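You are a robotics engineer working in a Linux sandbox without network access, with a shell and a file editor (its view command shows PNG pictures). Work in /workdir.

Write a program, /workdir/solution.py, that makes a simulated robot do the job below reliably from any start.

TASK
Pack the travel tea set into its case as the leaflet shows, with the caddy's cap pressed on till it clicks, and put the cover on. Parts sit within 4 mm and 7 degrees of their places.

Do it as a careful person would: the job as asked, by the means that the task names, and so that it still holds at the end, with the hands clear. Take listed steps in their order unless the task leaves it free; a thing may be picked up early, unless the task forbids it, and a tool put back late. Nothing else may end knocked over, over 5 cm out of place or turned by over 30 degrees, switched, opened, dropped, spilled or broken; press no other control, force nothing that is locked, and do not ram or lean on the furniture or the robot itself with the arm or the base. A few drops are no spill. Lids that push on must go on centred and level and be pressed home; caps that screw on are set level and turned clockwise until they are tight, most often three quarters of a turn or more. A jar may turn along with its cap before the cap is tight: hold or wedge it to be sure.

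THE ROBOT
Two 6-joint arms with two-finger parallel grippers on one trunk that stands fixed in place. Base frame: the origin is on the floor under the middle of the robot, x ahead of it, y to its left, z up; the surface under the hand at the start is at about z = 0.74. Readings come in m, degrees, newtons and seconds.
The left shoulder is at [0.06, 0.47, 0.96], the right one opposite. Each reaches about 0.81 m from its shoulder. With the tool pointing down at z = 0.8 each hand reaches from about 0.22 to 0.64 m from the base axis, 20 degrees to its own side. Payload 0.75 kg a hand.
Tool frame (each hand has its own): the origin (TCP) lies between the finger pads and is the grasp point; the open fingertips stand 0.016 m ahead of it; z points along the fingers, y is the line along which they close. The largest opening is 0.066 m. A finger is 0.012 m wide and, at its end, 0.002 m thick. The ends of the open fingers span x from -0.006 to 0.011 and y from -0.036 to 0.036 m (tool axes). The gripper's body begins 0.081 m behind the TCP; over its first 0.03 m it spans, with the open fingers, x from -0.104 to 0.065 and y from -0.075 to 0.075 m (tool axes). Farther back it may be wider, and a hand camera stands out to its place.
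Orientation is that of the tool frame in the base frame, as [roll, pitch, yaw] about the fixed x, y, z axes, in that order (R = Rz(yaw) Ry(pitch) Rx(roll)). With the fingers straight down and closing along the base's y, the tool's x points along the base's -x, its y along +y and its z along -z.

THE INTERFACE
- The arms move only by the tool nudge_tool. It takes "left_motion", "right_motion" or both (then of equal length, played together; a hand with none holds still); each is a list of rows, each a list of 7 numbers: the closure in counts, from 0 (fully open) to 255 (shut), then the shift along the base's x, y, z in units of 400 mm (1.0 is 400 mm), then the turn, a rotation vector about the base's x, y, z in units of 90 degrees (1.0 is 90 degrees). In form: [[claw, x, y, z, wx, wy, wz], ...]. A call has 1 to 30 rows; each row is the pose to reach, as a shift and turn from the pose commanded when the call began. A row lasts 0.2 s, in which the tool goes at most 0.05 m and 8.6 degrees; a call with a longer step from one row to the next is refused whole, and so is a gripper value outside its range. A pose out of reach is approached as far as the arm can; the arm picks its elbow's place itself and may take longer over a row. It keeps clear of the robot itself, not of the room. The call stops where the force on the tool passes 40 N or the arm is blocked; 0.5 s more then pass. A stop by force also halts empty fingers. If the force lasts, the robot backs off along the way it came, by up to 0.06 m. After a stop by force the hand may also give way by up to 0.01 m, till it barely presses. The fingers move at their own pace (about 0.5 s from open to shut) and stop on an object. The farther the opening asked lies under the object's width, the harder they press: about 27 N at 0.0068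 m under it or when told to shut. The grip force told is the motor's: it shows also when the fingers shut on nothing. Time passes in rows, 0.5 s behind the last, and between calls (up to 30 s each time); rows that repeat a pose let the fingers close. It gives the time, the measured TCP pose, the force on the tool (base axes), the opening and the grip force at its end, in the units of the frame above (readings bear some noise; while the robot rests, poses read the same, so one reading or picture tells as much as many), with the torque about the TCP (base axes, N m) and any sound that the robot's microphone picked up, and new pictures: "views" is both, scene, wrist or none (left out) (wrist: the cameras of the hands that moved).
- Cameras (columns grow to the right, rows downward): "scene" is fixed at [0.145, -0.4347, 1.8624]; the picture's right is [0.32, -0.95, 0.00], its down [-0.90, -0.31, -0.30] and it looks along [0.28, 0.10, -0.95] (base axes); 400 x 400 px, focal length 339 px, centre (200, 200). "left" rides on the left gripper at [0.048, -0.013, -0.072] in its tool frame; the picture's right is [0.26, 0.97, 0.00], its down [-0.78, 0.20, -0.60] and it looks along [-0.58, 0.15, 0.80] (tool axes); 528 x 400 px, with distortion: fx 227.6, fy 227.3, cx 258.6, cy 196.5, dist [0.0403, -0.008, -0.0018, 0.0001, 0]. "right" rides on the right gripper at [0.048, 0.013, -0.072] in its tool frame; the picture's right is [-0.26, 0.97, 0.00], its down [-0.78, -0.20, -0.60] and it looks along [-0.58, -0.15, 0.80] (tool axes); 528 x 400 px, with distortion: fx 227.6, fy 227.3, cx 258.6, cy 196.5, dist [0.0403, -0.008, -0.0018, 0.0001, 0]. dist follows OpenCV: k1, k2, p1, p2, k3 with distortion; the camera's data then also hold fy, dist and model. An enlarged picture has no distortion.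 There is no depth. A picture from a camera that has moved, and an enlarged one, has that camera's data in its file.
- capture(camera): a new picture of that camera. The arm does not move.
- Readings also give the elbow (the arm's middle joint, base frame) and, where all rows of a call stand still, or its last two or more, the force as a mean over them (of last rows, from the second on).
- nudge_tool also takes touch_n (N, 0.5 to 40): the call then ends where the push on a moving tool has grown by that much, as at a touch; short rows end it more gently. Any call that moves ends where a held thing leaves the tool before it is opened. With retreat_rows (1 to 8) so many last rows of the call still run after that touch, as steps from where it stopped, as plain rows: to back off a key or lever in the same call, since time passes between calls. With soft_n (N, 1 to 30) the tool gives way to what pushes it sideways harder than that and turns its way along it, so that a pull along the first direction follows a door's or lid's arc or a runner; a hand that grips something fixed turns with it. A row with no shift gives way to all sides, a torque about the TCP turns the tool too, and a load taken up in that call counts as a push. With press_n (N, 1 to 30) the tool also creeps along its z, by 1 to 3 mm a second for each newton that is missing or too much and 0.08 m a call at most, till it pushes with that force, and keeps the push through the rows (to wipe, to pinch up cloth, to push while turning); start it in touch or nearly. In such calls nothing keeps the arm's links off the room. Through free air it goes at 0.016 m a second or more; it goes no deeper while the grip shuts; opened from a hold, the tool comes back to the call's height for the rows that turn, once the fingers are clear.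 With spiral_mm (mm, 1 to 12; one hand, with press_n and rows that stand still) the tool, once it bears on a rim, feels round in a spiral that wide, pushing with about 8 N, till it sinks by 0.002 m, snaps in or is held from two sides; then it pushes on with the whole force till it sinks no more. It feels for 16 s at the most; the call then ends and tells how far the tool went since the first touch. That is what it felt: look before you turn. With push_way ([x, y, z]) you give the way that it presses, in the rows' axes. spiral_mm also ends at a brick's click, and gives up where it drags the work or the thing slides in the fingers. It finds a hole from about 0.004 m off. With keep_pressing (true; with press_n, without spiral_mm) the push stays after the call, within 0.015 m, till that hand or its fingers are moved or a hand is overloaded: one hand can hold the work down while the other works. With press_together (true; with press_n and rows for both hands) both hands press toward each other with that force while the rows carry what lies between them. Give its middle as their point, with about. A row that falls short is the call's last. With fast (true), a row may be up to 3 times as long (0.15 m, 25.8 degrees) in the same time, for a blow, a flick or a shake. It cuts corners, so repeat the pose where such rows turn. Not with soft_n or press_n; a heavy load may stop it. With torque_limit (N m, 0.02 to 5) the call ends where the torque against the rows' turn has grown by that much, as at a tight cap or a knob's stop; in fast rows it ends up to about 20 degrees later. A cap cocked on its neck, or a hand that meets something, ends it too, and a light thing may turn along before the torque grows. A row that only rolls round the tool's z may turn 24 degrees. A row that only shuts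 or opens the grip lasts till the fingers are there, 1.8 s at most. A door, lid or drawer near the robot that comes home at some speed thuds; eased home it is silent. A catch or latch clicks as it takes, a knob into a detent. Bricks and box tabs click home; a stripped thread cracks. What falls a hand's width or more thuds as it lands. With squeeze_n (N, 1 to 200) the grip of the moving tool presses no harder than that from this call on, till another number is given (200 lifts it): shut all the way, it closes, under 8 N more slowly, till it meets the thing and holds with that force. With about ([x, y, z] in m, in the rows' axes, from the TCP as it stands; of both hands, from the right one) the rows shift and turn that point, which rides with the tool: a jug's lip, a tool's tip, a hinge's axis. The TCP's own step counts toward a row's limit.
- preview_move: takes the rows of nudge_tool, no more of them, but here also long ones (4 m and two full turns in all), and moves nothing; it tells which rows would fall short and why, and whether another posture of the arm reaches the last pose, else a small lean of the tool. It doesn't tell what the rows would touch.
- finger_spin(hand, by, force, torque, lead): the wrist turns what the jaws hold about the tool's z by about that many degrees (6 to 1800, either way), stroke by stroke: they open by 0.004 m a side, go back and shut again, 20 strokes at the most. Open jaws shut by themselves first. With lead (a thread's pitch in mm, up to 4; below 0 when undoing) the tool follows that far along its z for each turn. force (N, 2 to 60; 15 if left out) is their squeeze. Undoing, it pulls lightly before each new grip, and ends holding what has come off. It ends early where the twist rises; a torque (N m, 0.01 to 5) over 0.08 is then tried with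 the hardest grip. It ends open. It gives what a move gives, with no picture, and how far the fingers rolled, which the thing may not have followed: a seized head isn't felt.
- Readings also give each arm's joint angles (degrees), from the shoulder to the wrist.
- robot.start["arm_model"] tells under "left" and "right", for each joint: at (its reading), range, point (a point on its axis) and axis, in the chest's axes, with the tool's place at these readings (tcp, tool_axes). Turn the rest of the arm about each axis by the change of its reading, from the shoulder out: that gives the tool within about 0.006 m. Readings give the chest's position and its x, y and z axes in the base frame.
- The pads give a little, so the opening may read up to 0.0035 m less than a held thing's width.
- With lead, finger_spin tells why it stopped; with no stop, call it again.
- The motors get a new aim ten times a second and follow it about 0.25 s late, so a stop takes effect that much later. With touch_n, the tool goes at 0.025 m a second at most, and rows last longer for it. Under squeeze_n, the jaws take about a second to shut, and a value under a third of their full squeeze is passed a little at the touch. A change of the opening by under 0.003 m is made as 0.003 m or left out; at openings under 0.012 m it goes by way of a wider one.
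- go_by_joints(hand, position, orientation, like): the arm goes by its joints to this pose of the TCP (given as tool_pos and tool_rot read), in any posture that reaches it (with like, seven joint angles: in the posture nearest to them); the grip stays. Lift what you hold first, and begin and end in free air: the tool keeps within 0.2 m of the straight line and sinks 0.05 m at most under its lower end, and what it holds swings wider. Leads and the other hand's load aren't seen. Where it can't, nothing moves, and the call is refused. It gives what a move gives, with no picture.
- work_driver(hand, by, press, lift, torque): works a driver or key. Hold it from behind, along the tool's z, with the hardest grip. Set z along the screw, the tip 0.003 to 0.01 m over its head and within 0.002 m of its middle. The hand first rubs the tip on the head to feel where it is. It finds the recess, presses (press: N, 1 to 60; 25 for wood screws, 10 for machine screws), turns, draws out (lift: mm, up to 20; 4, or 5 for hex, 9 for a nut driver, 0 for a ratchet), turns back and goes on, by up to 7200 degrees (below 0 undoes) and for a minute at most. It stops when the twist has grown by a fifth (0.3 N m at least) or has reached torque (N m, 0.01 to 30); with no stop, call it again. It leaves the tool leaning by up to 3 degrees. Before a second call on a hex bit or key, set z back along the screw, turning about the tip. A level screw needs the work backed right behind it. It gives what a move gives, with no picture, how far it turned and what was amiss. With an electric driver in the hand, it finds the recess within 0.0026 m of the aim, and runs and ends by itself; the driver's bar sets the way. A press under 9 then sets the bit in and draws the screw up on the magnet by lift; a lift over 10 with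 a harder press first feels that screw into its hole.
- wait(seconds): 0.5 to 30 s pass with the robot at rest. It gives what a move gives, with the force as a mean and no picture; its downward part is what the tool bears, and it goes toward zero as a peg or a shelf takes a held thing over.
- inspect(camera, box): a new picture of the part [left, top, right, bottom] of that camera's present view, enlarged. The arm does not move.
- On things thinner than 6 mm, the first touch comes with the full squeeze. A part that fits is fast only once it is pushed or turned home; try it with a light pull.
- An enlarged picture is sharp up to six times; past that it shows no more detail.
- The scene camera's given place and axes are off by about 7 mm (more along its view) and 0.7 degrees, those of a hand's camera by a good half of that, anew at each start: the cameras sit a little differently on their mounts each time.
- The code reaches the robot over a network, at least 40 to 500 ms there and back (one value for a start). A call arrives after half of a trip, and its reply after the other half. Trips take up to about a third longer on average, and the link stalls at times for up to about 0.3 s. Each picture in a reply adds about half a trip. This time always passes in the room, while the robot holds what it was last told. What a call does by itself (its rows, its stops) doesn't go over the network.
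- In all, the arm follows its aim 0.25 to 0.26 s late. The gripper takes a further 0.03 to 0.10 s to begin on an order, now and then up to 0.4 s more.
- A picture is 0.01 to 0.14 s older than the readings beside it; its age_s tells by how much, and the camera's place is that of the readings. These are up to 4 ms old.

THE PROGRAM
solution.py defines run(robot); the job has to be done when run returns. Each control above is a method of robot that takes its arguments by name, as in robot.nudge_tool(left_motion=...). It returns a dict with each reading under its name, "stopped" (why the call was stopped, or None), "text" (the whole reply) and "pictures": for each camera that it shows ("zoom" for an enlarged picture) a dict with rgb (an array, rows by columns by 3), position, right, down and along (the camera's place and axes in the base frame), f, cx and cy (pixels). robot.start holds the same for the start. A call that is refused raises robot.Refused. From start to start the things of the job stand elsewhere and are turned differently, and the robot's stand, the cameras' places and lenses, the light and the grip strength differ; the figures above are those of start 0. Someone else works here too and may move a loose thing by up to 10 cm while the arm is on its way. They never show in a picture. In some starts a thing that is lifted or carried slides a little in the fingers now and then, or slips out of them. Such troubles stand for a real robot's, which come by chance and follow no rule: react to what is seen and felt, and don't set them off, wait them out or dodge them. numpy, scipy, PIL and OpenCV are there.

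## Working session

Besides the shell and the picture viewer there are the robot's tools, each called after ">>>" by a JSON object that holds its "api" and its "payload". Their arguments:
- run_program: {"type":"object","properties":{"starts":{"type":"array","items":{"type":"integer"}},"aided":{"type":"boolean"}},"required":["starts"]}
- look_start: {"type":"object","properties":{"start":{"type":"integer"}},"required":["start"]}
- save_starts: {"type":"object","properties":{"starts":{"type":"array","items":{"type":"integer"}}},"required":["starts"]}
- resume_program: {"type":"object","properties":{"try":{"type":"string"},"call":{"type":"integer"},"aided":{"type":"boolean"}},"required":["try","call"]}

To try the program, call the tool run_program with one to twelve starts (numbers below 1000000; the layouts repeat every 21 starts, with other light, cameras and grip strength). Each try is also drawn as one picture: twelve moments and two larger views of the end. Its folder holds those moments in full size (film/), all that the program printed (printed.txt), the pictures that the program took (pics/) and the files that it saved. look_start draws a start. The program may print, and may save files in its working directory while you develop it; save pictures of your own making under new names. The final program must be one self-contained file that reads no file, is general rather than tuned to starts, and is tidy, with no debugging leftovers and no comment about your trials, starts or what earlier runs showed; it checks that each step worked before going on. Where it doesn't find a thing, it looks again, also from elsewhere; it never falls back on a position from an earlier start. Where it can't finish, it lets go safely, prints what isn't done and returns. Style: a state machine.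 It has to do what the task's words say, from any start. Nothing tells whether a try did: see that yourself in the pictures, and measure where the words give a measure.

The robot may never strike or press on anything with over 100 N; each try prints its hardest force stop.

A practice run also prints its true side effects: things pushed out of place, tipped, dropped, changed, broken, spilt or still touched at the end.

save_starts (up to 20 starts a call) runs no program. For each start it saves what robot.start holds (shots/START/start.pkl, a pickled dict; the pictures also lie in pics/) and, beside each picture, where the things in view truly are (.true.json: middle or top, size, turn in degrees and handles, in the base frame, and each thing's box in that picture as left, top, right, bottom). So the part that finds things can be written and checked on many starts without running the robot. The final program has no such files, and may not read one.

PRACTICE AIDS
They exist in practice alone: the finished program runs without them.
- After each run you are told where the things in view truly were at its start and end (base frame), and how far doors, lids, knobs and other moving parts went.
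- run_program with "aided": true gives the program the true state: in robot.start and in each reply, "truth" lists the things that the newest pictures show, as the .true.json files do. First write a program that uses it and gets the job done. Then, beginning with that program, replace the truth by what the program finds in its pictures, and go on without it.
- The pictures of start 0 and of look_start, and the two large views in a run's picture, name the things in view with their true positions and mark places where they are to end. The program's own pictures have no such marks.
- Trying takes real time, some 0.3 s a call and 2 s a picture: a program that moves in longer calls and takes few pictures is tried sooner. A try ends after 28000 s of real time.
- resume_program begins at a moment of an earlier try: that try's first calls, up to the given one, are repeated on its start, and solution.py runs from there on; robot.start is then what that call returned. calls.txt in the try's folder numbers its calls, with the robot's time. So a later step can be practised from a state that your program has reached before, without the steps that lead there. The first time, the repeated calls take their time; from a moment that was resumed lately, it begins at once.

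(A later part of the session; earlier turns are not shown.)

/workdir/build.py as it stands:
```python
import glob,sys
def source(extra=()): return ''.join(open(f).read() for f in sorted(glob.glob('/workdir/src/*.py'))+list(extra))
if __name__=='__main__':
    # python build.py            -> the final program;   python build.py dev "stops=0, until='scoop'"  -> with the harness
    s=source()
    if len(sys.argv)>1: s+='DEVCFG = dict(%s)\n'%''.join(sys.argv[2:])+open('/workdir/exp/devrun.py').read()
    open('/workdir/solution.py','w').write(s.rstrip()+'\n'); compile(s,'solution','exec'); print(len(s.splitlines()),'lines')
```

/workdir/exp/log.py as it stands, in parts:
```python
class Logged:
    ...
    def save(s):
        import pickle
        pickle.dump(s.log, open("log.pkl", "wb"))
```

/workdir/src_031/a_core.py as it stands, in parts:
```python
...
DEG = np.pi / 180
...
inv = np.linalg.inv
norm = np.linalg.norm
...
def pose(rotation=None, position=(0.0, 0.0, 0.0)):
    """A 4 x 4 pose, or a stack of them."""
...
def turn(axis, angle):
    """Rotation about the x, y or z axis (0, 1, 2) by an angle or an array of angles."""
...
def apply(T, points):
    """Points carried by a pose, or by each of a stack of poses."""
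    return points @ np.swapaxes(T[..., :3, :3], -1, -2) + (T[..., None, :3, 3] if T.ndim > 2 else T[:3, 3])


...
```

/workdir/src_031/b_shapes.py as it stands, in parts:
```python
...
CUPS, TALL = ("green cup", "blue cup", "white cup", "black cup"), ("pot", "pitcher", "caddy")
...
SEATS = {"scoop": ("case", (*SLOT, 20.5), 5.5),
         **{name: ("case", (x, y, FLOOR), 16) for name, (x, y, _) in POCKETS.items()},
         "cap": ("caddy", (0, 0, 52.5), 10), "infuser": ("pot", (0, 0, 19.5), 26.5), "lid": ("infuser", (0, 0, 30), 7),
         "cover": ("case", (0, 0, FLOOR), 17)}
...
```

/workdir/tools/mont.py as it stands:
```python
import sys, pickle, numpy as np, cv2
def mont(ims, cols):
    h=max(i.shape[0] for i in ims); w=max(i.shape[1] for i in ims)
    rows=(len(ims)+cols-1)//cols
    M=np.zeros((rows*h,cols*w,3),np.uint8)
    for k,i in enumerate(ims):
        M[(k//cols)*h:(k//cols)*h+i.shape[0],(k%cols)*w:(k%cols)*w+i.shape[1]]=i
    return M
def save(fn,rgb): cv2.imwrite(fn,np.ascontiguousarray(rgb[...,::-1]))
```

>>> {"api": "run_program", "payload": {"starts": [300,301,302,303,304,305,306,307,308,309,310,311]}}

```text
start 300: the program ran to its end; ended at 1127 s after 594 calls; force stops 0; side effects: none; picture: runs/031_start300/film.png
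truly, at the start (base frame, m): fitted tea case middle [0.505, -0.137, 0.753], turned -93.0 degrees; clay brewing pot middle [0.674, 0.12, 0.763], turned -159.0 degrees; sharing pitcher middle [0.61, 0.303, 0.778], turned -147.0 degrees; sealed travel caddy middle [0.673, 0.217, 0.771], turned -109.0 degrees; tasting cup middle [0.442, 0.071, 0.765], turned 151.0 degrees; tasting cup middle [0.42, 0.262, 0.765], turned -90.0 degrees; tasting cup middle [0.349, 0.126, 0.765], turned -79.0 degrees; tasting cup middle [0.42, 0.17, 0.765], turned -90.0 degrees; steel infuser middle [0.536, 0.069, 0.766], turned -122.0 degrees; clay pot lid middle [0.5, 0.262, 0.761], turned -90.0 degrees; bamboo tea scoop middle [0.309, 0.243, 0.755], turned 54.0 degrees; bamboo case cover middle [0.443, -0.489, 0.8], turned -16.0 degrees; travel caddy cap middle [0.488, 0.183, 0.756], turned -67.0 degrees; tea ware board middle [0.46, 0.17, 0.744], turned -90.0 degrees; checked towel middle [0.394, 0.5, 0.762], its own corners [[0.302, 0.599, 0.771], [0.302, 0.393, 0.774], [0.489, 0.406, 0.746], [0.5, 0.617, 0.746]], 36% lying open
truly, at the end (base frame, m): fitted tea case middle [0.505, -0.137, 0.753], turned -93.0 degrees; clay brewing pot middle [0.557, -0.05, 0.773], turned 163.0 degrees; sharing pitcher middle [0.551, -0.143, 0.78], turned -153.0 degrees; sealed travel caddy middle [0.547, -0.231, 0.781], turned -127.0 degrees; tasting cup middle [0.486, -0.033, 0.767], turned 136.0 degrees; tasting cup middle [0.484, -0.101, 0.767], turned -130.0 degrees; tasting cup middle [0.48, -0.169, 0.767], turned -126.0 degrees; tasting cup middle [0.475, -0.238, 0.767], turned -144.0 degrees; steel infuser middle [0.556, -0.05, 0.788], turned -113.0 degrees; clay pot lid middle [0.556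, -0.05, 0.813], turned -157.0 degrees; bamboo tea scoop middle [0.432, -0.132, 0.768], turned 87.0 degrees; bamboo case cover middle [0.505, -0.137, 0.81], turned 87.0 degrees; travel caddy cap middle [0.547, -0.231, 0.81], turned -143.0 degrees; checked towel middle [0.394, 0.5, 0.762], its own corners [[0.302, 0.599, 0.771], [0.302, 0.393, 0.774], [0.489, 0.406, 0.746], [0.5, 0.617, 0.746]], 36% lying open; bamboo washing basket middle [0.5, 0.5, 0.777], turned -90.0 degrees
The set is packed and covered.

start 301: the program ran to its end; ended at 1067 s after 587 calls; force stops 0; side effects: none; picture: runs/031_start301/film.png
truly, at the start (base frame, m): fitted tea case middle [0.475, -0.103, 0.753], turned 171.0 degrees; clay brewing pot middle [0.58, 0.27, 0.771], turned -90.0 degrees; sharing pitcher middle [0.679, 0.386, 0.77], turned -147.0 degrees; sealed travel caddy middle [0.58, 0.178, 0.779], turned -90.0 degrees; tasting cup middle [0.501, 0.146, 0.765], turned 47.0 degrees; tasting cup middle [0.42, 0.362, 0.765], turned -90.0 degrees; tasting cup middle [0.582, 0.111, 0.757], turned -107.0 degrees; tasting cup middle [0.392, 0.294, 0.765], turned 103.0 degrees; steel infuser middle [0.671, 0.292, 0.758], turned -163.0 degrees; clay pot lid middle [0.494, 0.337, 0.761], turned 145.0 degrees; bamboo tea scoop middle [0.34, 0.32, 0.755], turned -90.0 degrees; bamboo case cover middle [0.475, -0.45, 0.8], turned -117.0 degrees; travel caddy cap middle [0.508, 0.227, 0.756], turned -98.0 degrees; tea ware board middle [0.46, 0.27, 0.744], turned -90.0 degrees
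truly, at the end (base frame, m): fitted tea case middle [0.475, -0.103, 0.753], turned 171.0 degrees; clay brewing pot middle [0.553, -0.164, 0.773], turned -152.0 degrees; sharing pitcher middle [0.464, -0.147, 0.78], turned 79.0 degrees; tasting cup middle [0.58, -0.095, 0.767], turned -33.0 degrees; tasting cup middle [0.513, -0.084, 0.767], turned -156.0 degrees; tasting cup middle [0.445, -0.074, 0.767], turned -86.0 degrees; tasting cup middle [0.378, -0.064, 0.767], turned 47.0 degrees; steel infuser middle [0.554, -0.163, 0.788], turned 92.0 degrees; clay pot lid middle [0.553, -0.164, 0.813], turned 68.0 degrees; bamboo tea scoop middle [0.486, -0.034, 0.768], turned -9.0 degrees; bamboo case cover middle [0.474, -0.104, 0.81], turned 171.0 degrees; checked towel middle [0.394, 0.6, 0.762], its own corners [[0.302, 0.699, 0.771], [0.302, 0.493, 0.774], [0.489, 0.506, 0.746], [0.5, 0.717, 0.746]], 36% lying open; bamboo washing basket middle [0.5, 0.6, 0.777], turned -90.0 degrees; red t-shirt middle [0.599, 0.608, 0.783], its own corners (two of the hem, then the upper outer ends) [[0.518, 0.619, 0.747], [0.607, 0.634, 0.746], [0.618, 0.507, 0.746], [0.545, 0.683, 0.747]], the middle of its top edge [0.687, 0.547, 0.747], 16% lying open
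The set is packed and covered.

start 302: the program ran to its end; ended at 1288 s after 651 calls; force stops 0; side effects: none; picture: runs/031_start302/film.png
truly, at the start (base frame, m): fitted tea case middle [0.504, -0.164, 0.753], turned -90.0 degrees; clay brewing pot middle [0.58, 0.17, 0.771], turned -90.0 degrees; sharing pitcher middle [0.676, 0.252, 0.77], turned 112.0 degrees; sealed travel caddy middle [0.664, 0.147, 0.771], turned -158.0 degrees; tasting cup middle [0.472, 0.076, 0.765], turned -153.0 degrees; tasting cup middle [0.42, 0.262, 0.765], turned -90.0 degrees; tasting cup middle [0.316, 0.102, 0.765], turned -65.0 degrees; tasting cup middle [0.4, 0.193, 0.765], turned -91.0 degrees; steel infuser middle [0.55, 0.078, 0.766], turned -20.0 degrees; clay pot lid middle [0.533, 0.266, 0.761], turned -39.0 degrees; bamboo tea scoop middle [0.34, 0.22, 0.755], turned -90.0 degrees; bamboo case cover middle [0.537, -0.52, 0.8], turned -160.0 degrees; travel caddy cap middle [0.464, 0.157, 0.756], turned 94.0 degrees; tea ware board middle [0.46, 0.17, 0.744], turned -90.0 degrees; bamboo washing basket middle [0.5, 0.5, 0.777], turned -90.0 degrees; checked towel middle [0.394, 0.5, 0.762], its own corners [[0.302, 0.599, 0.771], [0.302, 0.393, 0.774], [0.489, 0.406, 0.746], [0.5, 0.617, 0.746]], 36% lying open
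truly, at the end (base frame, m): fitted tea case middle [0.505, -0.164, 0.753], turned -90.0 degrees; clay brewing pot middle [0.551, -0.076, 0.773], turned -143.0 degrees; sharing pitcher middle [0.553, -0.168, 0.78], turned 58.0 degrees; sealed travel caddy middle [0.552, -0.256, 0.781], turned 142.0 degrees; tasting cup middle [0.481, -0.062, 0.767], turned -154.0 degrees; tasting cup middle [0.482, -0.129, 0.767], turned -132.0 degrees; tasting cup middle [0.482, -0.197, 0.767], turned -92.0 degrees; tasting cup middle [0.481, -0.265, 0.767], turned -126.0 degrees; steel infuser middle [0.553, -0.075, 0.788], turned -49.0 degrees; clay pot lid middle [0.554, -0.076, 0.813], turned -98.0 degrees; bamboo tea scoop middle [0.435, -0.163, 0.768], turned -90.0 degrees; bamboo case cover middle [0.505, -0.164, 0.81], turned -90.0 degrees; travel caddy cap middle [0.552, -0.256, 0.81], turned 1.0 degrees; checked towel middle [0.394, 0.5, 0.762], its own corners [[0.302, 0.599, 0.771], [0.302, 0.393, 0.774], [0.489, 0.406, 0.746], [0.5, 0.617, 0.746]], 36% lying open; bamboo washing basket middle [0.5, 0.5, 0.777], turned -90.0 degrees
The set is packed and covered.

start 303: the program ran to its end; ended at 1296 s after 648 calls; force stops 0; side effects: none; picture: runs/031_start303/film.png
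truly, at the start (base frame, m): fitted tea case middle [0.474, -0.21, 0.753], turned 76.0 degrees; clay brewing pot middle [0.58, 0.17, 0.771], turned -90.0 degrees; sharing pitcher middle [0.678, 0.205, 0.77], turned -24.0 degrees; sealed travel caddy middle [0.601, 0.093, 0.779], turned -128.0 degrees; tasting cup middle [0.42, 0.078, 0.765], turned -90.0 degrees; tasting cup middle [0.392, 0.244, 0.765], turned -59.0 degrees; tasting cup middle [0.348, 0.117, 0.765], turned -92.0 degrees; tasting cup middle [0.573, 0.261, 0.765], turned 8.0 degrees; steel infuser middle [0.499, 0.1, 0.766], turned -15.0 degrees; clay pot lid middle [0.5, 0.262, 0.761], turned -90.0 degrees; bamboo tea scoop middle [0.31, 0.233, 0.755], turned 111.0 degrees; bamboo case cover middle [0.482, -0.553, 0.8], turned 17.0 degrees; travel caddy cap middle [0.5, 0.17, 0.756], turned -90.0 degrees; tea ware board middle [0.46, 0.17, 0.744], turned -90.0 degrees
truly, at the end (base frame, m): fitted tea case middle [0.475, -0.21, 0.753], turned 76.0 degrees; clay brewing pot middle [0.408, -0.283, 0.773], turned -178.0 degrees; sharing pitcher middle [0.432, -0.193, 0.78], turned -51.0 degrees; sealed travel caddy middle [0.453, -0.109, 0.781], turned -120.0 degrees; tasting cup middle [0.473, -0.314, 0.767], turned -160.0 degrees; tasting cup middle [0.488, -0.249, 0.767], turned -116.0 degrees; tasting cup middle [0.507, -0.182, 0.767], turned -124.0 degrees; steel infuser middle [0.408, -0.283, 0.788], turned -119.0 degrees; clay pot lid middle [0.408, -0.283, 0.813], turned -164.0 degrees; bamboo tea scoop middle [0.543, -0.228, 0.768], turned 76.0 degrees; bamboo case cover middle [0.474, -0.21, 0.81], turned 76.0 degrees; travel caddy cap middle [0.453, -0.109, 0.81], turned -131.0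 degrees; checked towel middle [0.394, 0.5, 0.762], its own corners [[0.302, 0.599, 0.771], [0.302, 0.393, 0.774], [0.489, 0.406, 0.746], [0.5, 0.617, 0.746]], 36% lying open; bamboo washing basket middle [0.5, 0.5, 0.777], turned -90.0 degrees
The set is packed and covered.

start 304: the program ran to its end; ended at 1046 s after 572 calls; force stops 0; side effects: none; picture: runs/031_start304/film.png
truly, at the start (base frame, m): fitted tea case middle [0.514, -0.263, 0.753], turned -84.0 degrees; clay brewing pot middle [0.576, 0.065, 0.771], turned -90.0 degrees; sharing pitcher middle [0.637, 0.148, 0.774], turned -148.0 degrees; sealed travel caddy middle [0.523, -0.017, 0.779], turned -176.0 degrees; tasting cup middle [0.416, 0.011, 0.765], turned 163.0 degrees; tasting cup middle [0.417, 0.158, 0.765], turned -90.0 degrees; tasting cup middle [0.315, -0.072, 0.765], turned -145.0 degrees; tasting cup middle [0.39, 0.088, 0.765], turned -83.0 degrees; steel infuser middle [0.664, 0.066, 0.758], turned -171.0 degrees; clay pot lid middle [0.497, 0.158, 0.761], turned -90.0 degrees; bamboo tea scoop middle [0.337, 0.117, 0.755], turned -90.0 degrees; bamboo case cover middle [0.48, -0.651, 0.8], turned 170.0 degrees; travel caddy cap middle [0.496, 0.066, 0.756], turned -90.0 degrees; tea ware board middle [0.456, 0.066, 0.744], turned -90.0 degrees; checked towel middle [0.394, 0.4, 0.762], its own corners [[0.302, 0.499, 0.771], [0.302, 0.293, 0.774], [0.489, 0.306, 0.746], [0.5, 0.517, 0.746]], 36% lying open; bamboo washing basket middle [0.5, 0.4, 0.777], turned -90.0 degrees
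truly, at the end (base frame, m): fitted tea case middle [0.514, -0.263, 0.753], turned -84.0 degrees; clay brewing pot middle [0.552, -0.17, 0.773], turned -145.0 degrees; sharing pitcher middle [0.561, -0.264, 0.78], turned -166.0 degrees; sealed travel caddy middle [0.571, -0.35, 0.781], turned 146.0 degrees; tasting cup middle [0.479, -0.165, 0.767], turned 133.0 degrees; tasting cup middle [0.486, -0.232, 0.767], turned -115.0 degrees; tasting cup middle [0.495, -0.3, 0.767], turned 173.0 degrees; tasting cup middle [0.502, -0.367, 0.767], turned -112.0 degrees; steel infuser middle [0.55, -0.17, 0.788], turned -138.0 degrees; clay pot lid middle [0.551, -0.171, 0.813], turned -154.0 degrees; bamboo tea scoop middle [0.444, -0.272, 0.768], turned 96.0 degrees; bamboo case cover middle [0.514, -0.264, 0.81], turned -84.0 degrees; travel caddy cap middle [0.571, -0.35, 0.81], turned -146.0 degrees; checked towel middle [0.394, 0.4, 0.762], its own corners [[0.302, 0.499, 0.771], [0.302, 0.293, 0.774], [0.489, 0.306, 0.746], [0.5, 0.517, 0.746]], 36% lying open
The set is packed and covered.

start 305: the program ran to its end; ended at 1155 s after 625 calls; force stops 0; side effects: none; picture: runs/031_start305/film.png
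truly, at the start (base frame, m): fitted tea case middle [0.524, -0.156, 0.753], turned -88.0 degrees; clay brewing pot middle [0.675, 0.198, 0.763], turned -104.0 degrees; sharing pitcher middle [0.638, 0.277, 0.774], turned -85.0 degrees; sealed travel caddy middle [0.58, 0.078, 0.779], turned -90.0 degrees; tasting cup middle [0.411, 0.087, 0.765], turned -85.0 degrees; tasting cup middle [0.42, 0.262, 0.765], turned -90.0 degrees; tasting cup middle [0.307, 0.012, 0.76], turned -14.0 degrees; tasting cup middle [0.42, 0.17, 0.765], turned -90.0 degrees; steel infuser middle [0.49, 0.071, 0.766], turned 167.0 degrees; clay pot lid middle [0.5, 0.262, 0.761], turned -90.0 degrees; bamboo tea scoop middle [0.303, 0.237, 0.755], turned -46.0 degrees; bamboo case cover middle [0.483, -0.489, 0.8], turned -98.0 degrees; travel caddy cap middle [0.5, 0.17, 0.756], turned -90.0 degrees; checked towel middle [0.394, 0.5, 0.762], its own corners [[0.302, 0.599, 0.771], [0.302, 0.393, 0.774], [0.489, 0.406, 0.746], [0.5, 0.617, 0.746]], 36% lying open; bamboo washing basket middle [0.5, 0.5, 0.777], turned -90.0 degrees; tea ware board middle [0.46, 0.17, 0.744], turned -90.0 degrees
truly, at the end (base frame, m): fitted tea case middle [0.524, -0.156, 0.753], turned -88.0 degrees; clay brewing pot middle [0.568, -0.065, 0.773], turned -132.0 degrees; sharing pitcher middle [0.572, -0.158, 0.78], turned -170.0 degrees; sealed travel caddy middle [0.575, -0.246, 0.781], turned -121.0 degrees; tasting cup middle [0.496, -0.055, 0.767], turned -94.0 degrees; tasting cup middle [0.499, -0.123, 0.767], turned -145.0 degrees; tasting cup middle [0.501, -0.192, 0.767], turned -86.0 degrees; tasting cup middle [0.504, -0.258, 0.767], turned -137.0 degrees; steel infuser middle [0.568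, -0.065, 0.788], turned 153.0 degrees; clay pot lid middle [0.568, -0.064, 0.813], turned -160.0 degrees; bamboo tea scoop middle [0.453, -0.158, 0.768], turned -88.0 degrees; bamboo case cover middle [0.524, -0.156, 0.81], turned -88.0 degrees; travel caddy cap middle [0.575, -0.246, 0.81], turned -162.0 degrees; checked towel middle [0.394, 0.5, 0.762], its own corners [[0.302, 0.599, 0.771], [0.302, 0.393, 0.774], [0.489, 0.406, 0.746], [0.5, 0.617, 0.746]], 36% lying open; bamboo washing basket middle [0.5, 0.5, 0.777], turned -90.0 degrees
The set is packed and covered.

start 306: the program ran to its end; ended at 1397 s after 646 calls; force stops 0; side effects: none; picture: runs/031_start306/film.png
truly, at the start (base frame, m): fitted tea case middle [0.502, -0.188, 0.753], turned -80.0 degrees; clay brewing pot middle [0.677, 0.17, 0.763], turned -9.0 degrees; sharing pitcher middle [0.567, 0.307, 0.778], turned 4.0 degrees; sealed travel caddy middle [0.67, 0.295, 0.771], turned 111.0 degrees; tasting cup middle [0.388, 0.088, 0.765], turned 179.0 degrees; tasting cup middle [0.482, 0.252, 0.765], turned -7.0 degrees; tasting cup middle [0.274, 0.043, 0.76], turned 64.0 degrees; tasting cup middle [0.393, 0.171, 0.765], turned 177.0 degrees; steel infuser middle [0.501, 0.079, 0.766], turned -89.0 degrees; clay pot lid middle [0.573, 0.23, 0.761], turned 91.0 degrees; bamboo tea scoop middle [0.34, 0.177, 0.755], turned -86.0 degrees; bamboo case cover middle [0.436, -0.522, 0.8], turned -151.0 degrees; travel caddy cap middle [0.519, 0.152, 0.756], turned -126.0 degrees; tea ware board middle [0.46, 0.17, 0.744], turned -89.0 degrees; checked towel middle [0.394, 0.5, 0.762], its own corners [[0.302, 0.599, 0.771], [0.302, 0.393, 0.774], [0.489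, 0.406, 0.746], [0.5, 0.617, 0.746]], 36% lying open
truly, at the end (base frame, m): fitted tea case middle [0.502, -0.188, 0.753], turned -80.0 degrees; clay brewing pot middle [0.535, -0.093, 0.773], turned -72.0 degrees; sharing pitcher middle [0.55, -0.184, 0.78], turned -2.0 degrees; sealed travel caddy middle [0.565, -0.27, 0.781], turned -19.0 degrees; tasting cup middle [0.463, -0.091, 0.767], turned 163.0 degrees; tasting cup middle [0.474, -0.158, 0.767], turned -76.0 degrees; tasting cup middle [0.485, -0.225, 0.767], turned -51.0 degrees; tasting cup middle [0.496, -0.292, 0.767], turned 136.0 degrees; steel infuser middle [0.535, -0.093, 0.788], turned -115.0 degrees; clay pot lid middle [0.534, -0.094, 0.813], turned 21.0 degrees; bamboo tea scoop middle [0.433, -0.199, 0.768], turned -80.0 degrees; bamboo case cover middle [0.503, -0.187, 0.81], turned -80.0 degrees; travel caddy cap middle [0.565, -0.27, 0.81], turned -170.0 degrees; checked towel middle [0.394, 0.5, 0.762], its own corners [[0.302, 0.599, 0.771], [0.302, 0.393, 0.774], [0.489, 0.406, 0.746], [0.5, 0.617, 0.746]], 36% lying open; bamboo washing basket middle [0.5, 0.5, 0.777], turned -90.0 degrees
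The set is packed and covered.

start 307: the program ran to its end; ended at 1254 s after 663 calls; force stops 0; side effects: none; picture: runs/031_start307/film.png
truly, at the start (base frame, m): fitted tea case middle [0.407, -0.239, 0.753], turned -178.0 degrees; clay brewing pot middle [0.673, 0.257, 0.763], turned 155.0 degrees; sharing pitcher middle [0.596, 0.166, 0.778], turned -80.0 degrees; sealed travel caddy middle [0.539, 0.098, 0.779], turned 0.0 degrees; tasting cup middle [0.283, 0.181, 0.761], turned 93.0 degrees; tasting cup middle [0.405, 0.224, 0.765], turned 121.0 degrees; tasting cup middle [0.453, 0.068, 0.765], turned -125.0 degrees; tasting cup middle [0.397, 0.148, 0.765], turned 26.0 degrees; steel infuser middle [0.671, 0.124, 0.758], turned -94.0 degrees; clay pot lid middle [0.5, 0.262, 0.761], turned -90.0 degrees; bamboo tea scoop middle [0.34, 0.22, 0.755], turned -90.0 degrees; bamboo case cover middle [0.454, -0.545, 0.8], turned 140.0 degrees; travel caddy cap middle [0.498, 0.191, 0.756], turned 1.0 degrees; tea ware board middle [0.46, 0.17, 0.744], turned -90.0 degrees; checked towel middle [0.394, 0.5, 0.762], its own corners [[0.302, 0.599, 0.771], [0.302, 0.393, 0.774], [0.489, 0.406, 0.746], [0.5, 0.617, 0.746]], 36% lying open; bamboo washing basket middle [0.5, 0.5, 0.777], turned -90.0 degrees
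truly, at the end (base frame, m): fitted tea case middle [0.407, -0.239, 0.753], turned -178.0 degrees; clay brewing pot middle [0.495, -0.282, 0.773], turned 73.0 degrees; sharing pitcher middle [0.403, -0.286, 0.78], turned -141.0 degrees; tasting cup middle [0.507, -0.211, 0.767], turned -44.0 degrees; tasting cup middle [0.44, -0.213, 0.767], turned 78.0 degrees; tasting cup middle [0.372, -0.215, 0.767], turned -97.0 degrees; steel infuser middle [0.497, -0.282, 0.788], turned 149.0 degrees; clay pot lid middle [0.498, -0.282, 0.813], turned -169.0 degrees; bamboo tea scoop middle [0.405, -0.166, 0.768], turned 2.0 degrees; bamboo case cover middle [0.406, -0.239, 0.81], turned -178.0 degrees; checked towel middle [0.394, 0.5, 0.762], its own corners [[0.302, 0.599, 0.771], [0.302, 0.393, 0.774], [0.489, 0.406, 0.746], [0.5, 0.617, 0.746]], 36% lying open; bamboo washing basket middle [0.5, 0.5, 0.777], turned -90.0 degrees
The set is packed and covered.

start 308: the program ran to its end; ended at 1184 s after 660 calls; force stops 0; side effects: none; picture: runs/031_start308/film.png
truly, at the start (base frame, m): fitted tea case middle [0.462, -0.147, 0.753], turned -167.0 degrees; clay brewing pot middle [0.625, 0.172, 0.769], turned 120.0 degrees; sharing pitcher middle [0.597, 0.264, 0.778], turned -53.0 degrees; sealed travel caddy middle [0.579, 0.069, 0.779], turned -87.0 degrees; tasting cup middle [0.419, 0.062, 0.765], turned -87.0 degrees; tasting cup middle [0.411, 0.245, 0.765], turned -87.0 degrees; tasting cup middle [0.274, 0.046, 0.76], turned -88.0 degrees; tasting cup middle [0.425, 0.169, 0.765], turned -5.0 degrees; steel infuser middle [0.499, 0.065, 0.766], turned -87.0 degrees; clay pot lid middle [0.491, 0.249, 0.761], turned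 -87.0 degrees; bamboo tea scoop middle [0.333, 0.2, 0.755], turned -87.0 degrees; bamboo case cover middle [0.523, -0.518, 0.8], turned -162.0 degrees; travel caddy cap middle [0.495, 0.157, 0.756], turned -87.0 degrees; tea ware board middle [0.455, 0.155, 0.744], turned -87.0 degrees; travel tea set leaflet middle [0.75, -0.145, 0.873], turned -90.0 degrees
truly, at the end (base frame, m): fitted tea case middle [0.462, -0.146, 0.753], turned -167.0 degrees; clay brewing pot middle [0.557, -0.171, 0.773], turned 41.0 degrees; sharing pitcher middle [0.467, -0.193, 0.78], turned -72.0 degrees; tasting cup middle [0.555, -0.1, 0.767], turned -113.0 degrees; tasting cup middle [0.489, -0.116, 0.767], turned -111.0 degrees; tasting cup middle [0.424, -0.131, 0.767], turned -5.0 degrees; steel infuser middle [0.558, -0.172, 0.788], turned -95.0 degrees; clay pot lid middle [0.559, -0.172, 0.813], turned -165.0 degrees; bamboo tea scoop middle [0.446, -0.077, 0.768], turned -167.0 degrees; bamboo case cover middle [0.462, -0.146, 0.81], turned -167.0 degrees; checked towel middle [0.394, 0.5, 0.762], its own corners [[0.302, 0.599, 0.771], [0.302, 0.393, 0.774], [0.489, 0.406, 0.746], [0.5, 0.617, 0.746]], 36% lying open; bamboo washing basket middle [0.5, 0.5, 0.777], turned -90.0 degrees
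The set is packed and covered.

start 309: the program ran to its end; ended at 1264 s after 619 calls; force stops 0; side effects: none; picture: runs/031_start309/film.png
truly, at the start (base frame, m): fitted tea case middle [0.491, -0.148, 0.753], turned -85.0 degrees; clay brewing pot middle [0.677, 0.278, 0.763], turned -23.0 degrees; sharing pitcher middle [0.58, 0.262, 0.778], turned -90.0 degrees; sealed travel caddy middle [0.654, 0.199, 0.771], turned 0.0 degrees; tasting cup middle [0.42, 0.078, 0.765], turned -90.0 degrees; tasting cup middle [0.389, 0.245, 0.765], turned -173.0 degrees; tasting cup middle [0.347, 0.06, 0.765], turned 132.0 degrees; tasting cup middle [0.465, 0.175, 0.765], turned 50.0 degrees; steel infuser middle [0.5, 0.078, 0.766], turned -90.0 degrees; clay pot lid middle [0.5, 0.262, 0.761], turned -90.0 degrees; bamboo tea scoop middle [0.308, 0.245, 0.755], turned 108.0 degrees; bamboo case cover middle [0.498, -0.524, 0.8], turned -95.0 degrees; travel caddy cap middle [0.574, 0.141, 0.756], turned -177.0 degrees; tea ware board middle [0.46, 0.17, 0.744], turned -90.0 degrees; checked towel middle [0.394, 0.5, 0.762], its own corners [[0.302, 0.599, 0.771], [0.302, 0.393, 0.774], [0.489, 0.406, 0.746], [0.5, 0.617, 0.746]], 36% lying open; bamboo washing basket middle [0.5, 0.5, 0.777], turned -90.0 degrees
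truly, at the end (base frame, m): fitted tea case middle [0.491, -0.148, 0.753], turned -85.0 degrees; clay brewing pot middle [0.531, -0.056, 0.773], turned -90.0 degrees; sharing pitcher middle [0.539, -0.147, 0.78], turned -141.0 degrees; sealed travel caddy middle [0.547, -0.235, 0.781], turned -50.0 degrees; tasting cup middle [0.459, -0.049, 0.767], turned -73.0 degrees; tasting cup middle [0.465, -0.115, 0.767], turned 144.0 degrees; tasting cup middle [0.471, -0.183, 0.767], turned 117.0 degrees; tasting cup middle [0.477, -0.251, 0.767], turned -4.0 degrees; steel infuser middle [0.53, -0.054, 0.788], turned -110.0 degrees; clay pot lid middle [0.53, -0.055, 0.813], turned -141.0 degrees; bamboo tea scoop middle [0.42, -0.154, 0.768], turned 95.0 degrees; bamboo case cover middle [0.491, -0.148, 0.81], turned 95.0 degrees; travel caddy cap middle [0.547, -0.235, 0.81], turned 131.0 degrees; checked towel middle [0.394, 0.5, 0.762], its own corners [[0.302, 0.599, 0.771], [0.302, 0.393, 0.774], [0.489, 0.406, 0.746], [0.5, 0.617, 0.746]], 36% lying open; bamboo washing basket middle [0.5, 0.5, 0.777], turned -90.0 degrees
The set is packed and covered.

start 310: the program ran to its end; ended at 1037 s after 588 calls; force stops 0; side effects: none; picture: runs/031_start310/film.png
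truly, at the start (base frame, m): fitted tea case middle [0.479, -0.276, 0.753], turned -99.0 degrees; clay brewing pot middle [0.659, 0.071, 0.763], turned -121.0 degrees; sharing pitcher middle [0.609, 0.176, 0.778], turned 135.0 degrees; sealed travel caddy middle [0.58, -0.022, 0.779], turned -90.0 degrees; tasting cup middle [0.409, -0.05, 0.765], turned -49.0 degrees; tasting cup middle [0.42, 0.162, 0.765], turned -90.0 degrees; tasting cup middle [0.322, -0.066, 0.765], turned -151.0 degrees; tasting cup middle [0.393, 0.089, 0.765], turned -130.0 degrees; steel infuser middle [0.5, -0.022, 0.766], turned -90.0 degrees; clay pot lid middle [0.5, 0.162, 0.761], turned -90.0 degrees; bamboo tea scoop middle [0.282, 0.071, 0.749], turned 83.0 degrees; bamboo case cover middle [0.514, -0.625, 0.8], turned -165.0 degrees; travel caddy cap middle [0.5, 0.07, 0.756], turned -90.0 degrees; tea ware board middle [0.46, 0.07, 0.744], turned -90.0 degrees; checked towel middle [0.394, 0.4, 0.762], its own corners [[0.302, 0.499, 0.771], [0.302, 0.293, 0.774], [0.489, 0.306, 0.746], [0.5, 0.517, 0.746]], 36% lying open; travel tea set leaflet middle [0.738, -0.258, 0.873], turned -90.0 degrees
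truly, at the end (base frame, m): fitted tea case middle [0.479, -0.276, 0.753], turned -99.0 degrees; clay brewing pot middle [0.541, -0.196, 0.773], turned 172.0 degrees; sharing pitcher middle [0.526, -0.288, 0.78], turned 112.0 degrees; sealed travel caddy middle [0.511, -0.374, 0.781], turned -61.0 degrees; tasting cup middle [0.473, -0.171, 0.767], turned -58.0 degrees; tasting cup middle [0.462, -0.238, 0.767], turned -127.0 degrees; tasting cup middle [0.451, -0.306, 0.767], turned -179.0 degrees; steel infuser middle [0.541, -0.196, 0.788], turned -112.0 degrees; clay pot lid middle [0.54, -0.197, 0.813], turned -150.0 degrees; bamboo tea scoop middle [0.411, -0.264, 0.768], turned 81.0 degrees; bamboo case cover middle [0.48, -0.275, 0.81], turned -99.0 degrees; travel caddy cap middle [0.511, -0.374, 0.81], turned -154.0 degrees; checked towel middle [0.394, 0.4, 0.762], its own corners [[0.302, 0.499, 0.771], [0.302, 0.293, 0.774], [0.489, 0.306, 0.746], [0.5, 0.517, 0.746]], 36% lying open
The set is packed and covered.

start 311: the program ran to its end; ended at 1188 s after 650 calls; force stops 0; side effects: none; picture: runs/031_start311/film.png
truly, at the start (base frame, m): fitted tea case middle [0.518, -0.242, 0.753], turned -97.0 degrees; clay brewing pot middle [0.551, 0.294, 0.771], turned -180.0 degrees; sharing pitcher middle [0.641, 0.295, 0.774], turned 148.0 degrees; sealed travel caddy middle [0.678, 0.164, 0.771], turned -124.0 degrees; tasting cup middle [0.327, 0.131, 0.765], turned 159.0 degrees; tasting cup middle [0.393, 0.247, 0.765], turned -98.0 degrees; tasting cup middle [0.349, 0.009, 0.757], turned 10.0 degrees; tasting cup middle [0.569, 0.163, 0.765], turned 46.0 degrees; steel infuser middle [0.5, 0.078, 0.766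], turned -90.0 degrees; clay pot lid middle [0.476, 0.251, 0.761], turned -171.0 degrees; bamboo tea scoop middle [0.317, 0.236, 0.755], turned -78.0 degrees; bamboo case cover middle [0.491, -0.534, 0.8], turned -7.0 degrees; travel caddy cap middle [0.447, 0.158, 0.756], turned 171.0 degrees; tea ware board middle [0.46, 0.17, 0.744], turned -90.0 degrees; checked towel middle [0.394, 0.5, 0.762], its own corners [[0.302, 0.599, 0.771], [0.302, 0.393, 0.774], [0.489, 0.406, 0.746], [0.5, 0.617, 0.746]], 36% lying open; bamboo washing basket middle [0.5, 0.5, 0.777], turned -90.0 degrees
truly, at the end (base frame, m): fitted tea case middle [0.518, -0.242, 0.753], turned -97.0 degrees; clay brewing pot middle [0.577, -0.159, 0.773], turned 158.0 degrees; sharing pitcher middle [0.564, -0.253, 0.78], turned 36.0 degrees; sealed travel caddy middle [0.554, -0.339, 0.781], turned -146.0 degrees; tasting cup middle [0.507, -0.137, 0.767], turned 117.0 degrees; tasting cup middle [0.5, -0.205, 0.767], turned -144.0 degrees; tasting cup middle [0.491, -0.273, 0.767], turned -35.0 degrees; tasting cup middle [0.482, -0.339, 0.767], turned -12.0 degrees; steel infuser middle [0.577, -0.16, 0.788], turned -98.0 degrees; clay pot lid middle [0.578, -0.16, 0.813], turned 109.0 degrees; bamboo tea scoop middle [0.449, -0.233, 0.768], turned 83.0 degrees; bamboo case cover middle [0.518, -0.241, 0.81], turned 83.0 degrees; travel caddy cap middle [0.554, -0.339, 0.81], turned 71.0 degrees; checked towel middle [0.394, 0.5, 0.762], its own corners [[0.302, 0.599, 0.771], [0.302, 0.393, 0.774], [0.489, 0.406, 0.746], [0.5, 0.617, 0.746]], 36% lying open; bamboo washing basket middle [0.5, 0.5, 0.777], turned -90.0 degrees; red t-shirt middle [0.599, 0.507, 0.783], its own corners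 (two of the hem, then the upper outer ends) [[0.518, 0.519, 0.747], [0.607, 0.534, 0.746], [0.618, 0.407, 0.746], [0.545, 0.583, 0.747]], the middle of its top edge [0.687, 0.447, 0.747], 16% lying open
The set is packed and covered.
```

```bash
cd /workdir; ls runs/031_start301 runs/031_start301/film | head -40; cat tools/fin.py; cat tools/pm.py; grep -n "SEATS" -A6 src/b_shapes.py | head -30; head -5 runs/031_start301/calls.txt | cut -c1-200; grep -c "" runs/031_start301/calls.txt; grep -il "thud\|left the" runs/031_*/calls.txt
```

```text
runs/031_start301:
calls.txt
film
film.png
pics
printed.txt
solution.py

runs/031_start301/film:
00_0s.png
01_40s.png
02_67s.png
03_149s.png
04_194s.png
05_273s.png
06_340s.png
07_474s.png
08_586s.png
09_810s.png
10_952s.png
11_1067s.png
# final placement errors from the truth in an aided run's log:  fin.py 020
from lg import *
Z=dict(scoop=.768,cup=.767,pot=.773,pitcher=.780,caddy=.781,cap=.810,infuser=.788,lid=.813,cover=.810)
def final(d):
    log,_=pickle.load(open(d+'/log.pkl','rb')); last={}; first={}
    for e in log:
        tr=e['out'].get('truth') or []; c=[t for t in tr if t['name']=='fitted tea case']
        if not c: continue
        c=c[0]; first.setdefault('case',c); last['casetruth']=c; C=inv(pose(turn(2,c['yaw']*DEG),np.array(c['centre'])*[1,1,0]))
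        for t in tr:
            n=NAMES.get(t['name']); p=apply(C,np.array(t['centre']))
            if t['name']=='tasting cup': n=min((m for m in POCKETS if 'cup' in m),key=lambda m:norm(p[:2]/MM-POCKETS[m][:2])); n=n if norm(p[:2]/MM-POCKETS[n][:2])<20 else None
            if n in SEATS: last[n]=(p,t['tilt'],(t['yaw']-c['yaw']+90)%180-90)
    o=''
    for n in SEATS:
        if n not in last: o+=' %s:?'%n[:3]; continue
        r={'cap':'caddy','infuser':'pot','lid':'pot'}.get(n,n); p,tilt,yaw=last[n]; e=p[:2]/MM-SEATS[r][1][:2]; dz=(p[2]-Z['cup' if 'cup' in n else n])/MM
        o+=' %s %.1f'%(n[:3],norm(e))+('/z%+.0f'%dz if abs(dz)>.9 else '')+('/t%d'%tilt if tilt>1 else '')+('/y%d'%yaw if n in('scoop','cover') and abs(yaw)>1 else '')
        if n in('infuser','lid'): o+='(%.1f)'%norm((p-last['pot'][0])[:2]/MM)
    return o+' case moved %.0f'%(norm(np.array(first['case']['centre'])-last['casetruth']['centre'])/MM)
if __name__=='__main__':
    for d in sorted(glob.glob(f'/workdir/runs/{sys.argv[1]}*')): print(d[-7:],final(d))
import sys,glob,os; from dev import *
# pm.py RUN a b [cols] [scale]: montage of the program's pictures numbered a..b
d=sorted(glob.glob(f'/workdir/runs/{sys.argv[1]}*'))[0]; a,b=int(sys.argv[2]),int(sys.argv[3]); cols=int(sys.argv[4]) if len(sys.argv)>4 else 6; S=float(sys.argv[5]) if len(sys.argv)>5 else .6
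ims=[]
for f in sorted(glob.glob(d+'/pics/*.png'),key=lambda f:int(os.path.basename(f).split('_')[0])):
    n=int(os.path.basename(f).split('_')[0])
    if a<=n<=b:
        im=cv2.resize(cv2.imread(f)[...,::-1].copy(),None,fx=S,fy=S,interpolation=cv2.INTER_AREA); im=np.uint8(255*(im/255.)**.8)
        cv2.putText(im,os.path.basename(f)[:-4],(4,16),0,.5,(255,255,0),1); ims.append(im)
save('../out/m1.png',mont(ims,cols))
258:SEATS = {"scoop": ("case", (*SLOT, 20.5), 5.5),
259-         **{name: ("case", (x, y, FLOOR), 16) for name, (x, y, _) in POCKETS.items()},
260-         "cap": ("caddy", (0, 0, 52.5), 10), "infuser": ("pot", (0, 0, 19.5), 26.5), "lid": ("infuser", (0, 0, 30), 7),
261-         "cover": ("case", (0, 0, FLOOR), 17)}
262-NESTED = ("infuser", "lid")
263-
264-# A finger in the tool frame: the x of its middle, the z of its tip, and the corners of its blade and its flange.
1 4.0 s nudge_tool
2 7.8 s nudge_tool
3 10.3 s nudge_tool
4 10.4 s capture
5 13.5 s nudge_tool
587
```

```bash
cd /workdir/tools; cat > fe.py <<'E'
# end errors from pasted truth: start cx cy yaw | name x y ...
import sys,numpy as np
from dev import *
for line in sys.stdin:
    if not line.strip(): continue
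    h,*ps=[p.split() for p in line.split('|')]; C=inv(pose(turn(2,float(h[3])*DEG),[float(h[1]),float(h[2]),0])); o=h[0]; seen=set()
    for n,x,y in ps:
        p=apply(C,np.array([float(x),float(y),0]))[:2]
        if n=='cup': n=min(CUPS,key=lambda m:norm(p-SEATS[m][1][:2]))
        n=next(m for m in SEATS if m.startswith(n)); seen.add(n)
        r={'cap':'caddy','infuser':'pot','lid':'pot'}.get(n,n); o+=' %s %.1f'%(n[:3],norm(p-SEATS[r][1][:2]))
    print(o,'| not listed:',[n for n in SEATS if n not in seen])
E
python fe.py <<'E'
300 505 -137 -93|pot 557 -50|pit 551 -143|cad 547 -231|cup 486 -33|cup 484 -101|cup 480 -169|cup 475 -238|inf 556 -50|lid 556 -50|sco 432 -132|cov 505 -137|cap 547 -231
301 475 -103 171|pot 553 -164|pit 464 -147|cup 580 -95|cup 513 -84|cup 445 -74|cup 378 -64|inf 554 -163|lid 553 -164|sco 486 -34|cov 474 -104
302 505 -164 -90|pot 551 -76|pit 553 -168|cad 552 -256|cup 481 -62|cup 482 -129|cup 482 -197|cup 481 -265|inf 553 -75|lid 554 -76|sco 435 -163|cov 505 -164|cap 552 -256
303 475 -210 76|pot 408 -283|pit 432 -193|cad 453 -109|cup 473 -314|cup 488 -249|cup 507 -182|inf 408 -283|lid 408 -283|sco 543 -228|cov 474 -210|cap 453 -109
304 514 -263 -84|pot 552 -170|pit 561 -264|cad 571 -350|cup 479 -165|cup 486 -232|cup 495 -300|cup 502 -367|inf 550 -170|lid 551 -171|sco 444 -272|cov 514 -264|cap 571 -350
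305 524 -156 -88|pot 568 -65|pit 572 -158|cad 575 -246|cup 496 -55|cup 499 -123|cup 501 -192|cup 504 -258|inf 568 -65|lid 568 -64|sco 453 -158|cov 524 -156|cap 575 -246
306 502 -188 -80|pot 535 -93|pit 550 -184|cad 565 -270|cup 463 -91|cup 474 -158|cup 485 -225|cup 496 -292|inf 535 -93|lid 534 -94|sco 433 -199|cov 503 -187|cap 565 -270
307 407 -239 -178|pot 495 -282|pit 403 -286|cup 507 -211|cup 440 -213|cup 372 -215|inf 497 -282|lid 498 -282|sco 405 -166|cov 406 -239
308 462 -146 -167|pot 557 -171|pit 467 -193|cup 555 -100|cup 489 -116|cup 424 -131|inf 558 -172|lid 559 -172|sco 446 -77|cov 462 -146
309 491 -148 -85|pot 531 -56|pit 539 -147|cad 547 -235|cup 459 -49|cup 465 -115|cup 471 -183|cup 477 -251|inf 530 -54|lid 530 -55|sco 420 -154|cov 491 -148|cap 547 -235
310 479 -276 -99|pot 541 -196|pit 526 -288|cad 511 -374|cup 473 -171|cup 462 -238|cup 451 -306|inf 541 -196|lid 540 -197|sco 411 -264|cov 480 -275|cap 511 -374
311 518 -242 -97|pot 577 -159|pit 564 -253|cad 554 -339|cup 507 -137|cup 500 -205|cup 491 -273|cup 482 -339|inf 577 -160|lid 578 -160|sco 449 -233|cov 518 -241|cap 554 -339
E
for s in 301 303 307 308 310; do ls ../runs/031_start$s/pics/*.png | sed 's/.*\///' | sort -n | tail -16 | tr '\n' ' '; echo; done
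```

```text
300 pot 1.6 pit 1.6 cad 0.4 gre 1.1 blu 1.3 whi 0.9 bla 1.0 inf 1.7 lid 1.7 sco 2.0 cov 0.0 cap 0.4 | not listed: []
301 pot 1.8 pit 2.1 gre 0.7 blu 1.1 whi 0.2 bla 0.5 inf 0.6 lid 1.8 sco 1.6 cov 1.4 | not listed: ['caddy', 'cap']
302 pot 1.0 pit 1.4 cad 0.0 gre 0.2 blu 1.3 whi 1.3 bla 1.0 inf 1.4 lid 2.0 sco 1.8 cov 0.0 cap 0.0 | not listed: []
303 pot 1.0 pit 1.6 cad 1.4 gre 0.8 blu 1.9 whi 1.0 inf 1.0 lid 1.0 sco 1.5 cov 1.0 cap 1.4 | not listed: ['black cup']
304 pot 0.7 pit 1.0 cad 0.8 gre 1.2 blu 0.8 whi 1.3 bla 1.0 inf 1.6 lid 0.7 sco 1.9 cov 1.0 cap 0.8 | not listed: []
305 pot 1.4 pit 1.6 cad 0.9 gre 0.7 blu 0.2 whi 1.3 bla 0.8 inf 1.4 lid 2.4 sco 0.7 cov 0.0 cap 0.9 | not listed: []
306 pot 2.0 pit 1.1 cad 0.9 gre 2.3 blu 1.5 whi 0.8 bla 0.6 inf 2.0 lid 1.3 sco 2.0 cov 1.4 cap 0.9 | not listed: []
307 pot 1.8 pit 0.7 gre 1.3 blu 1.0 whi 1.4 inf 1.0 lid 1.7 sco 1.6 cov 1.0 | not listed: ['black cup', 'caddy', 'cap']
308 pot 1.7 pit 0.7 gre 1.0 blu 1.1 whi 0.7 inf 0.3 lid 0.7 sco 0.7 cov 0.0 | not listed: ['black cup', 'caddy', 'cap']
309 pot 0.9 pit 2.0 cad 1.3 gre 0.8 blu 1.4 whi 1.2 bla 1.1 inf 2.2 lid 1.2 sco 0.3 cov 0.0 cap 1.3 | not listed: []
310 pot 1.9 pit 1.4 cad 0.2 gre 1.6 blu 1.4 whi 0.8 inf 1.9 lid 1.0 sco 2.7 cov 1.4 cap 0.2 | not listed: ['black cup']
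311 pot 2.1 pit 0.3 cad 0.6 gre 0.9 blu 1.5 whi 0.8 bla 1.3 inf 1.7 lid 2.7 sco 2.0 cov 1.0 cap 0.6 | not listed: []
576_right.png 581_right.png 584_right.png 586_right.png 588_right.png 595_right.png 601_right.png 604_right.png 608_right.png 610_right.png 617_right.png 621_right.png 623_right.png 625_right.png 631_right.png 636_right.png 
650_right.png 652_right.png 655_right.png 659_right.png 663_right.png 667_right.png 669_right.png 672_right.png 676_right.png 678_right.png 683_right.png 687_right.png 689_right.png 691_right.png 697_right.png 701_right.png 
664_right.png 670_right.png 672_right.png 674_right.png 676_right.png 680_right.png 685_right.png 688_right.png 692_right.png 694_right.png 699_right.png 702_right.png 704_right.png 706_right.png 711_right.png 715_right.png 
656_right.png 661_right.png 664_right.png 666_right.png 668_right.png 673_right.png 677_right.png 680_right.png 684_right.png 686_right.png 692_right.png 696_right.png 698_right.png 700_right.png 707_right.png 711_right.png 
584_right.png 589_right.png 591_right.png 593_right.png 595_right.png 600_right.png 604_right.png 607_right.png 611_right.png 613_right.png 619_right.png 623_right.png 625_right.png 627_right.png 633_right.png 637_right.png 
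```

```bash
cd /workdir/tools; cat > pv.py <<'E'
# pv.py RUN starts...: the last picture of the open case (taken before the cover is fetched)
import sys,glob,os; from dev import *
ims=[]
for s in sys.argv[2:]:
    fs=sorted(glob.glob(f'/workdir/runs/{sys.argv[1]}_start{s}/pics/*.png'),key=lambda f:int(os.path.basename(f).split('_')[0]))
    im=cv2.imread(fs[-9])[...,::-1].copy(); im=np.uint8(255*(im/255.)**.7); cv2.putText(im,s+' '+os.path.basename(fs[-9])[:-4],(4,16),0,.5,(255,255,0),1); ims.append(im)
save('../out/m1.png',mont(ims,3))
E
python pv.py 031 301 303 307 308 310 311
```

```text
(no output)
```

View /workdir/out/m1.png

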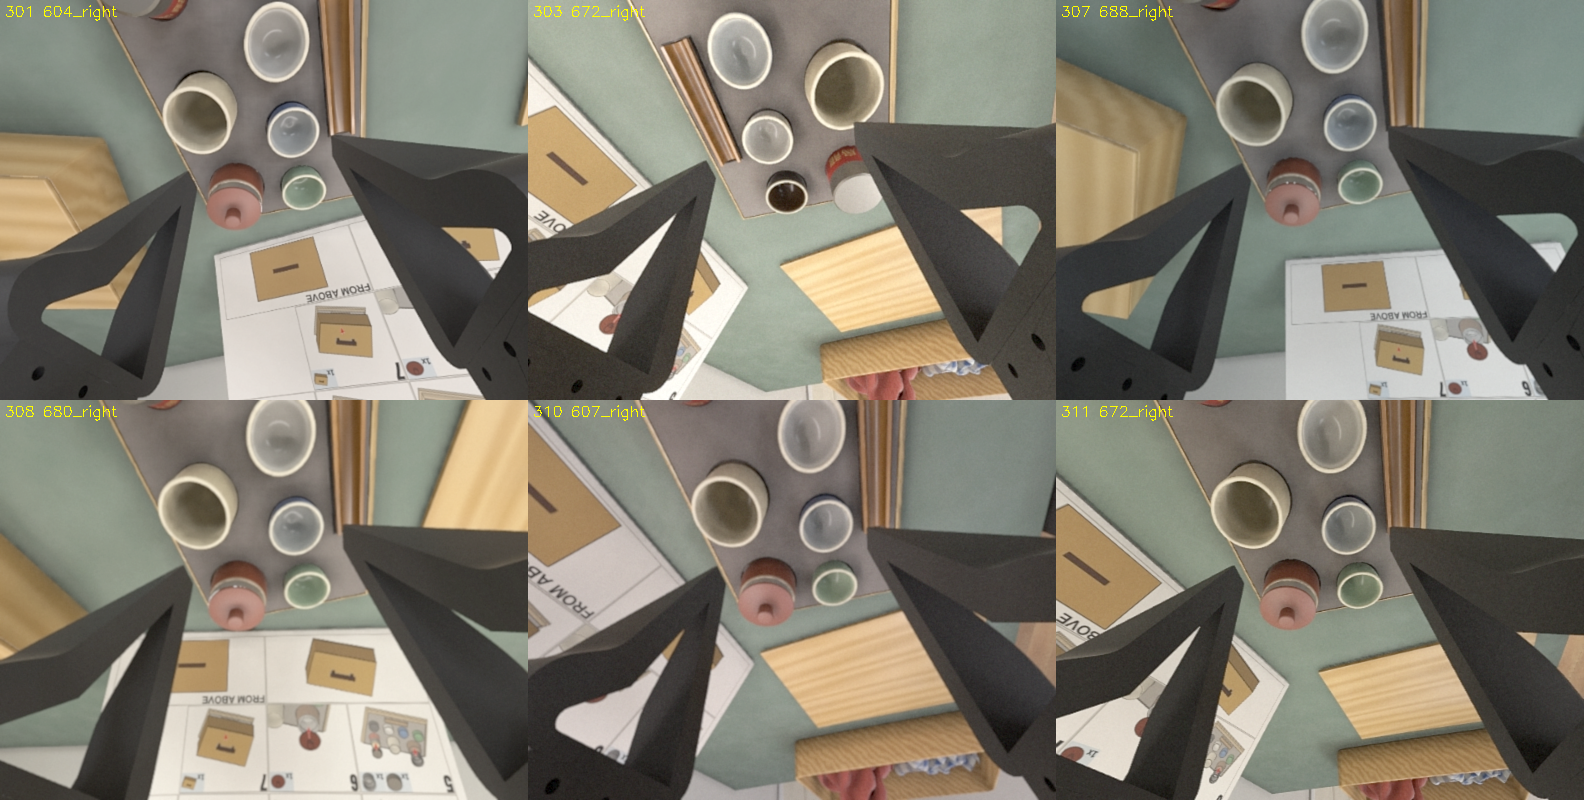

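```bash
cd /workdir/tools; cat > pw.py <<'E'
# pw.py RUN starts...: late pictures in which most of the cap's white and the caddy's red show, away from the fingers' grip
import sys,glob,os; from dev import *
ims=[]
for s in sys.argv[2:]:
    fs=sorted(glob.glob(f'/workdir/runs/{sys.argv[1]}_start{s}/pics/*right.png'),key=lambda f:int(os.path.basename(f).split('_')[0]))
    for f in fs[-38:-22]:
        im=cv2.resize(cv2.imread(f)[...,::-1].copy(),None,fx=.42,fy=.42,interpolation=cv2.INTER_AREA); im=np.uint8(255*(im/255.)**.7); cv2.putText(im,s+' '+os.path.basename(f)[:3],(4,16),0,.5,(255,255,0),1); ims.append(im)
save('../out/m1.png',mont(ims,8))
E
python pw.py 031 301 307 308 310
```

```text
(no output)
```

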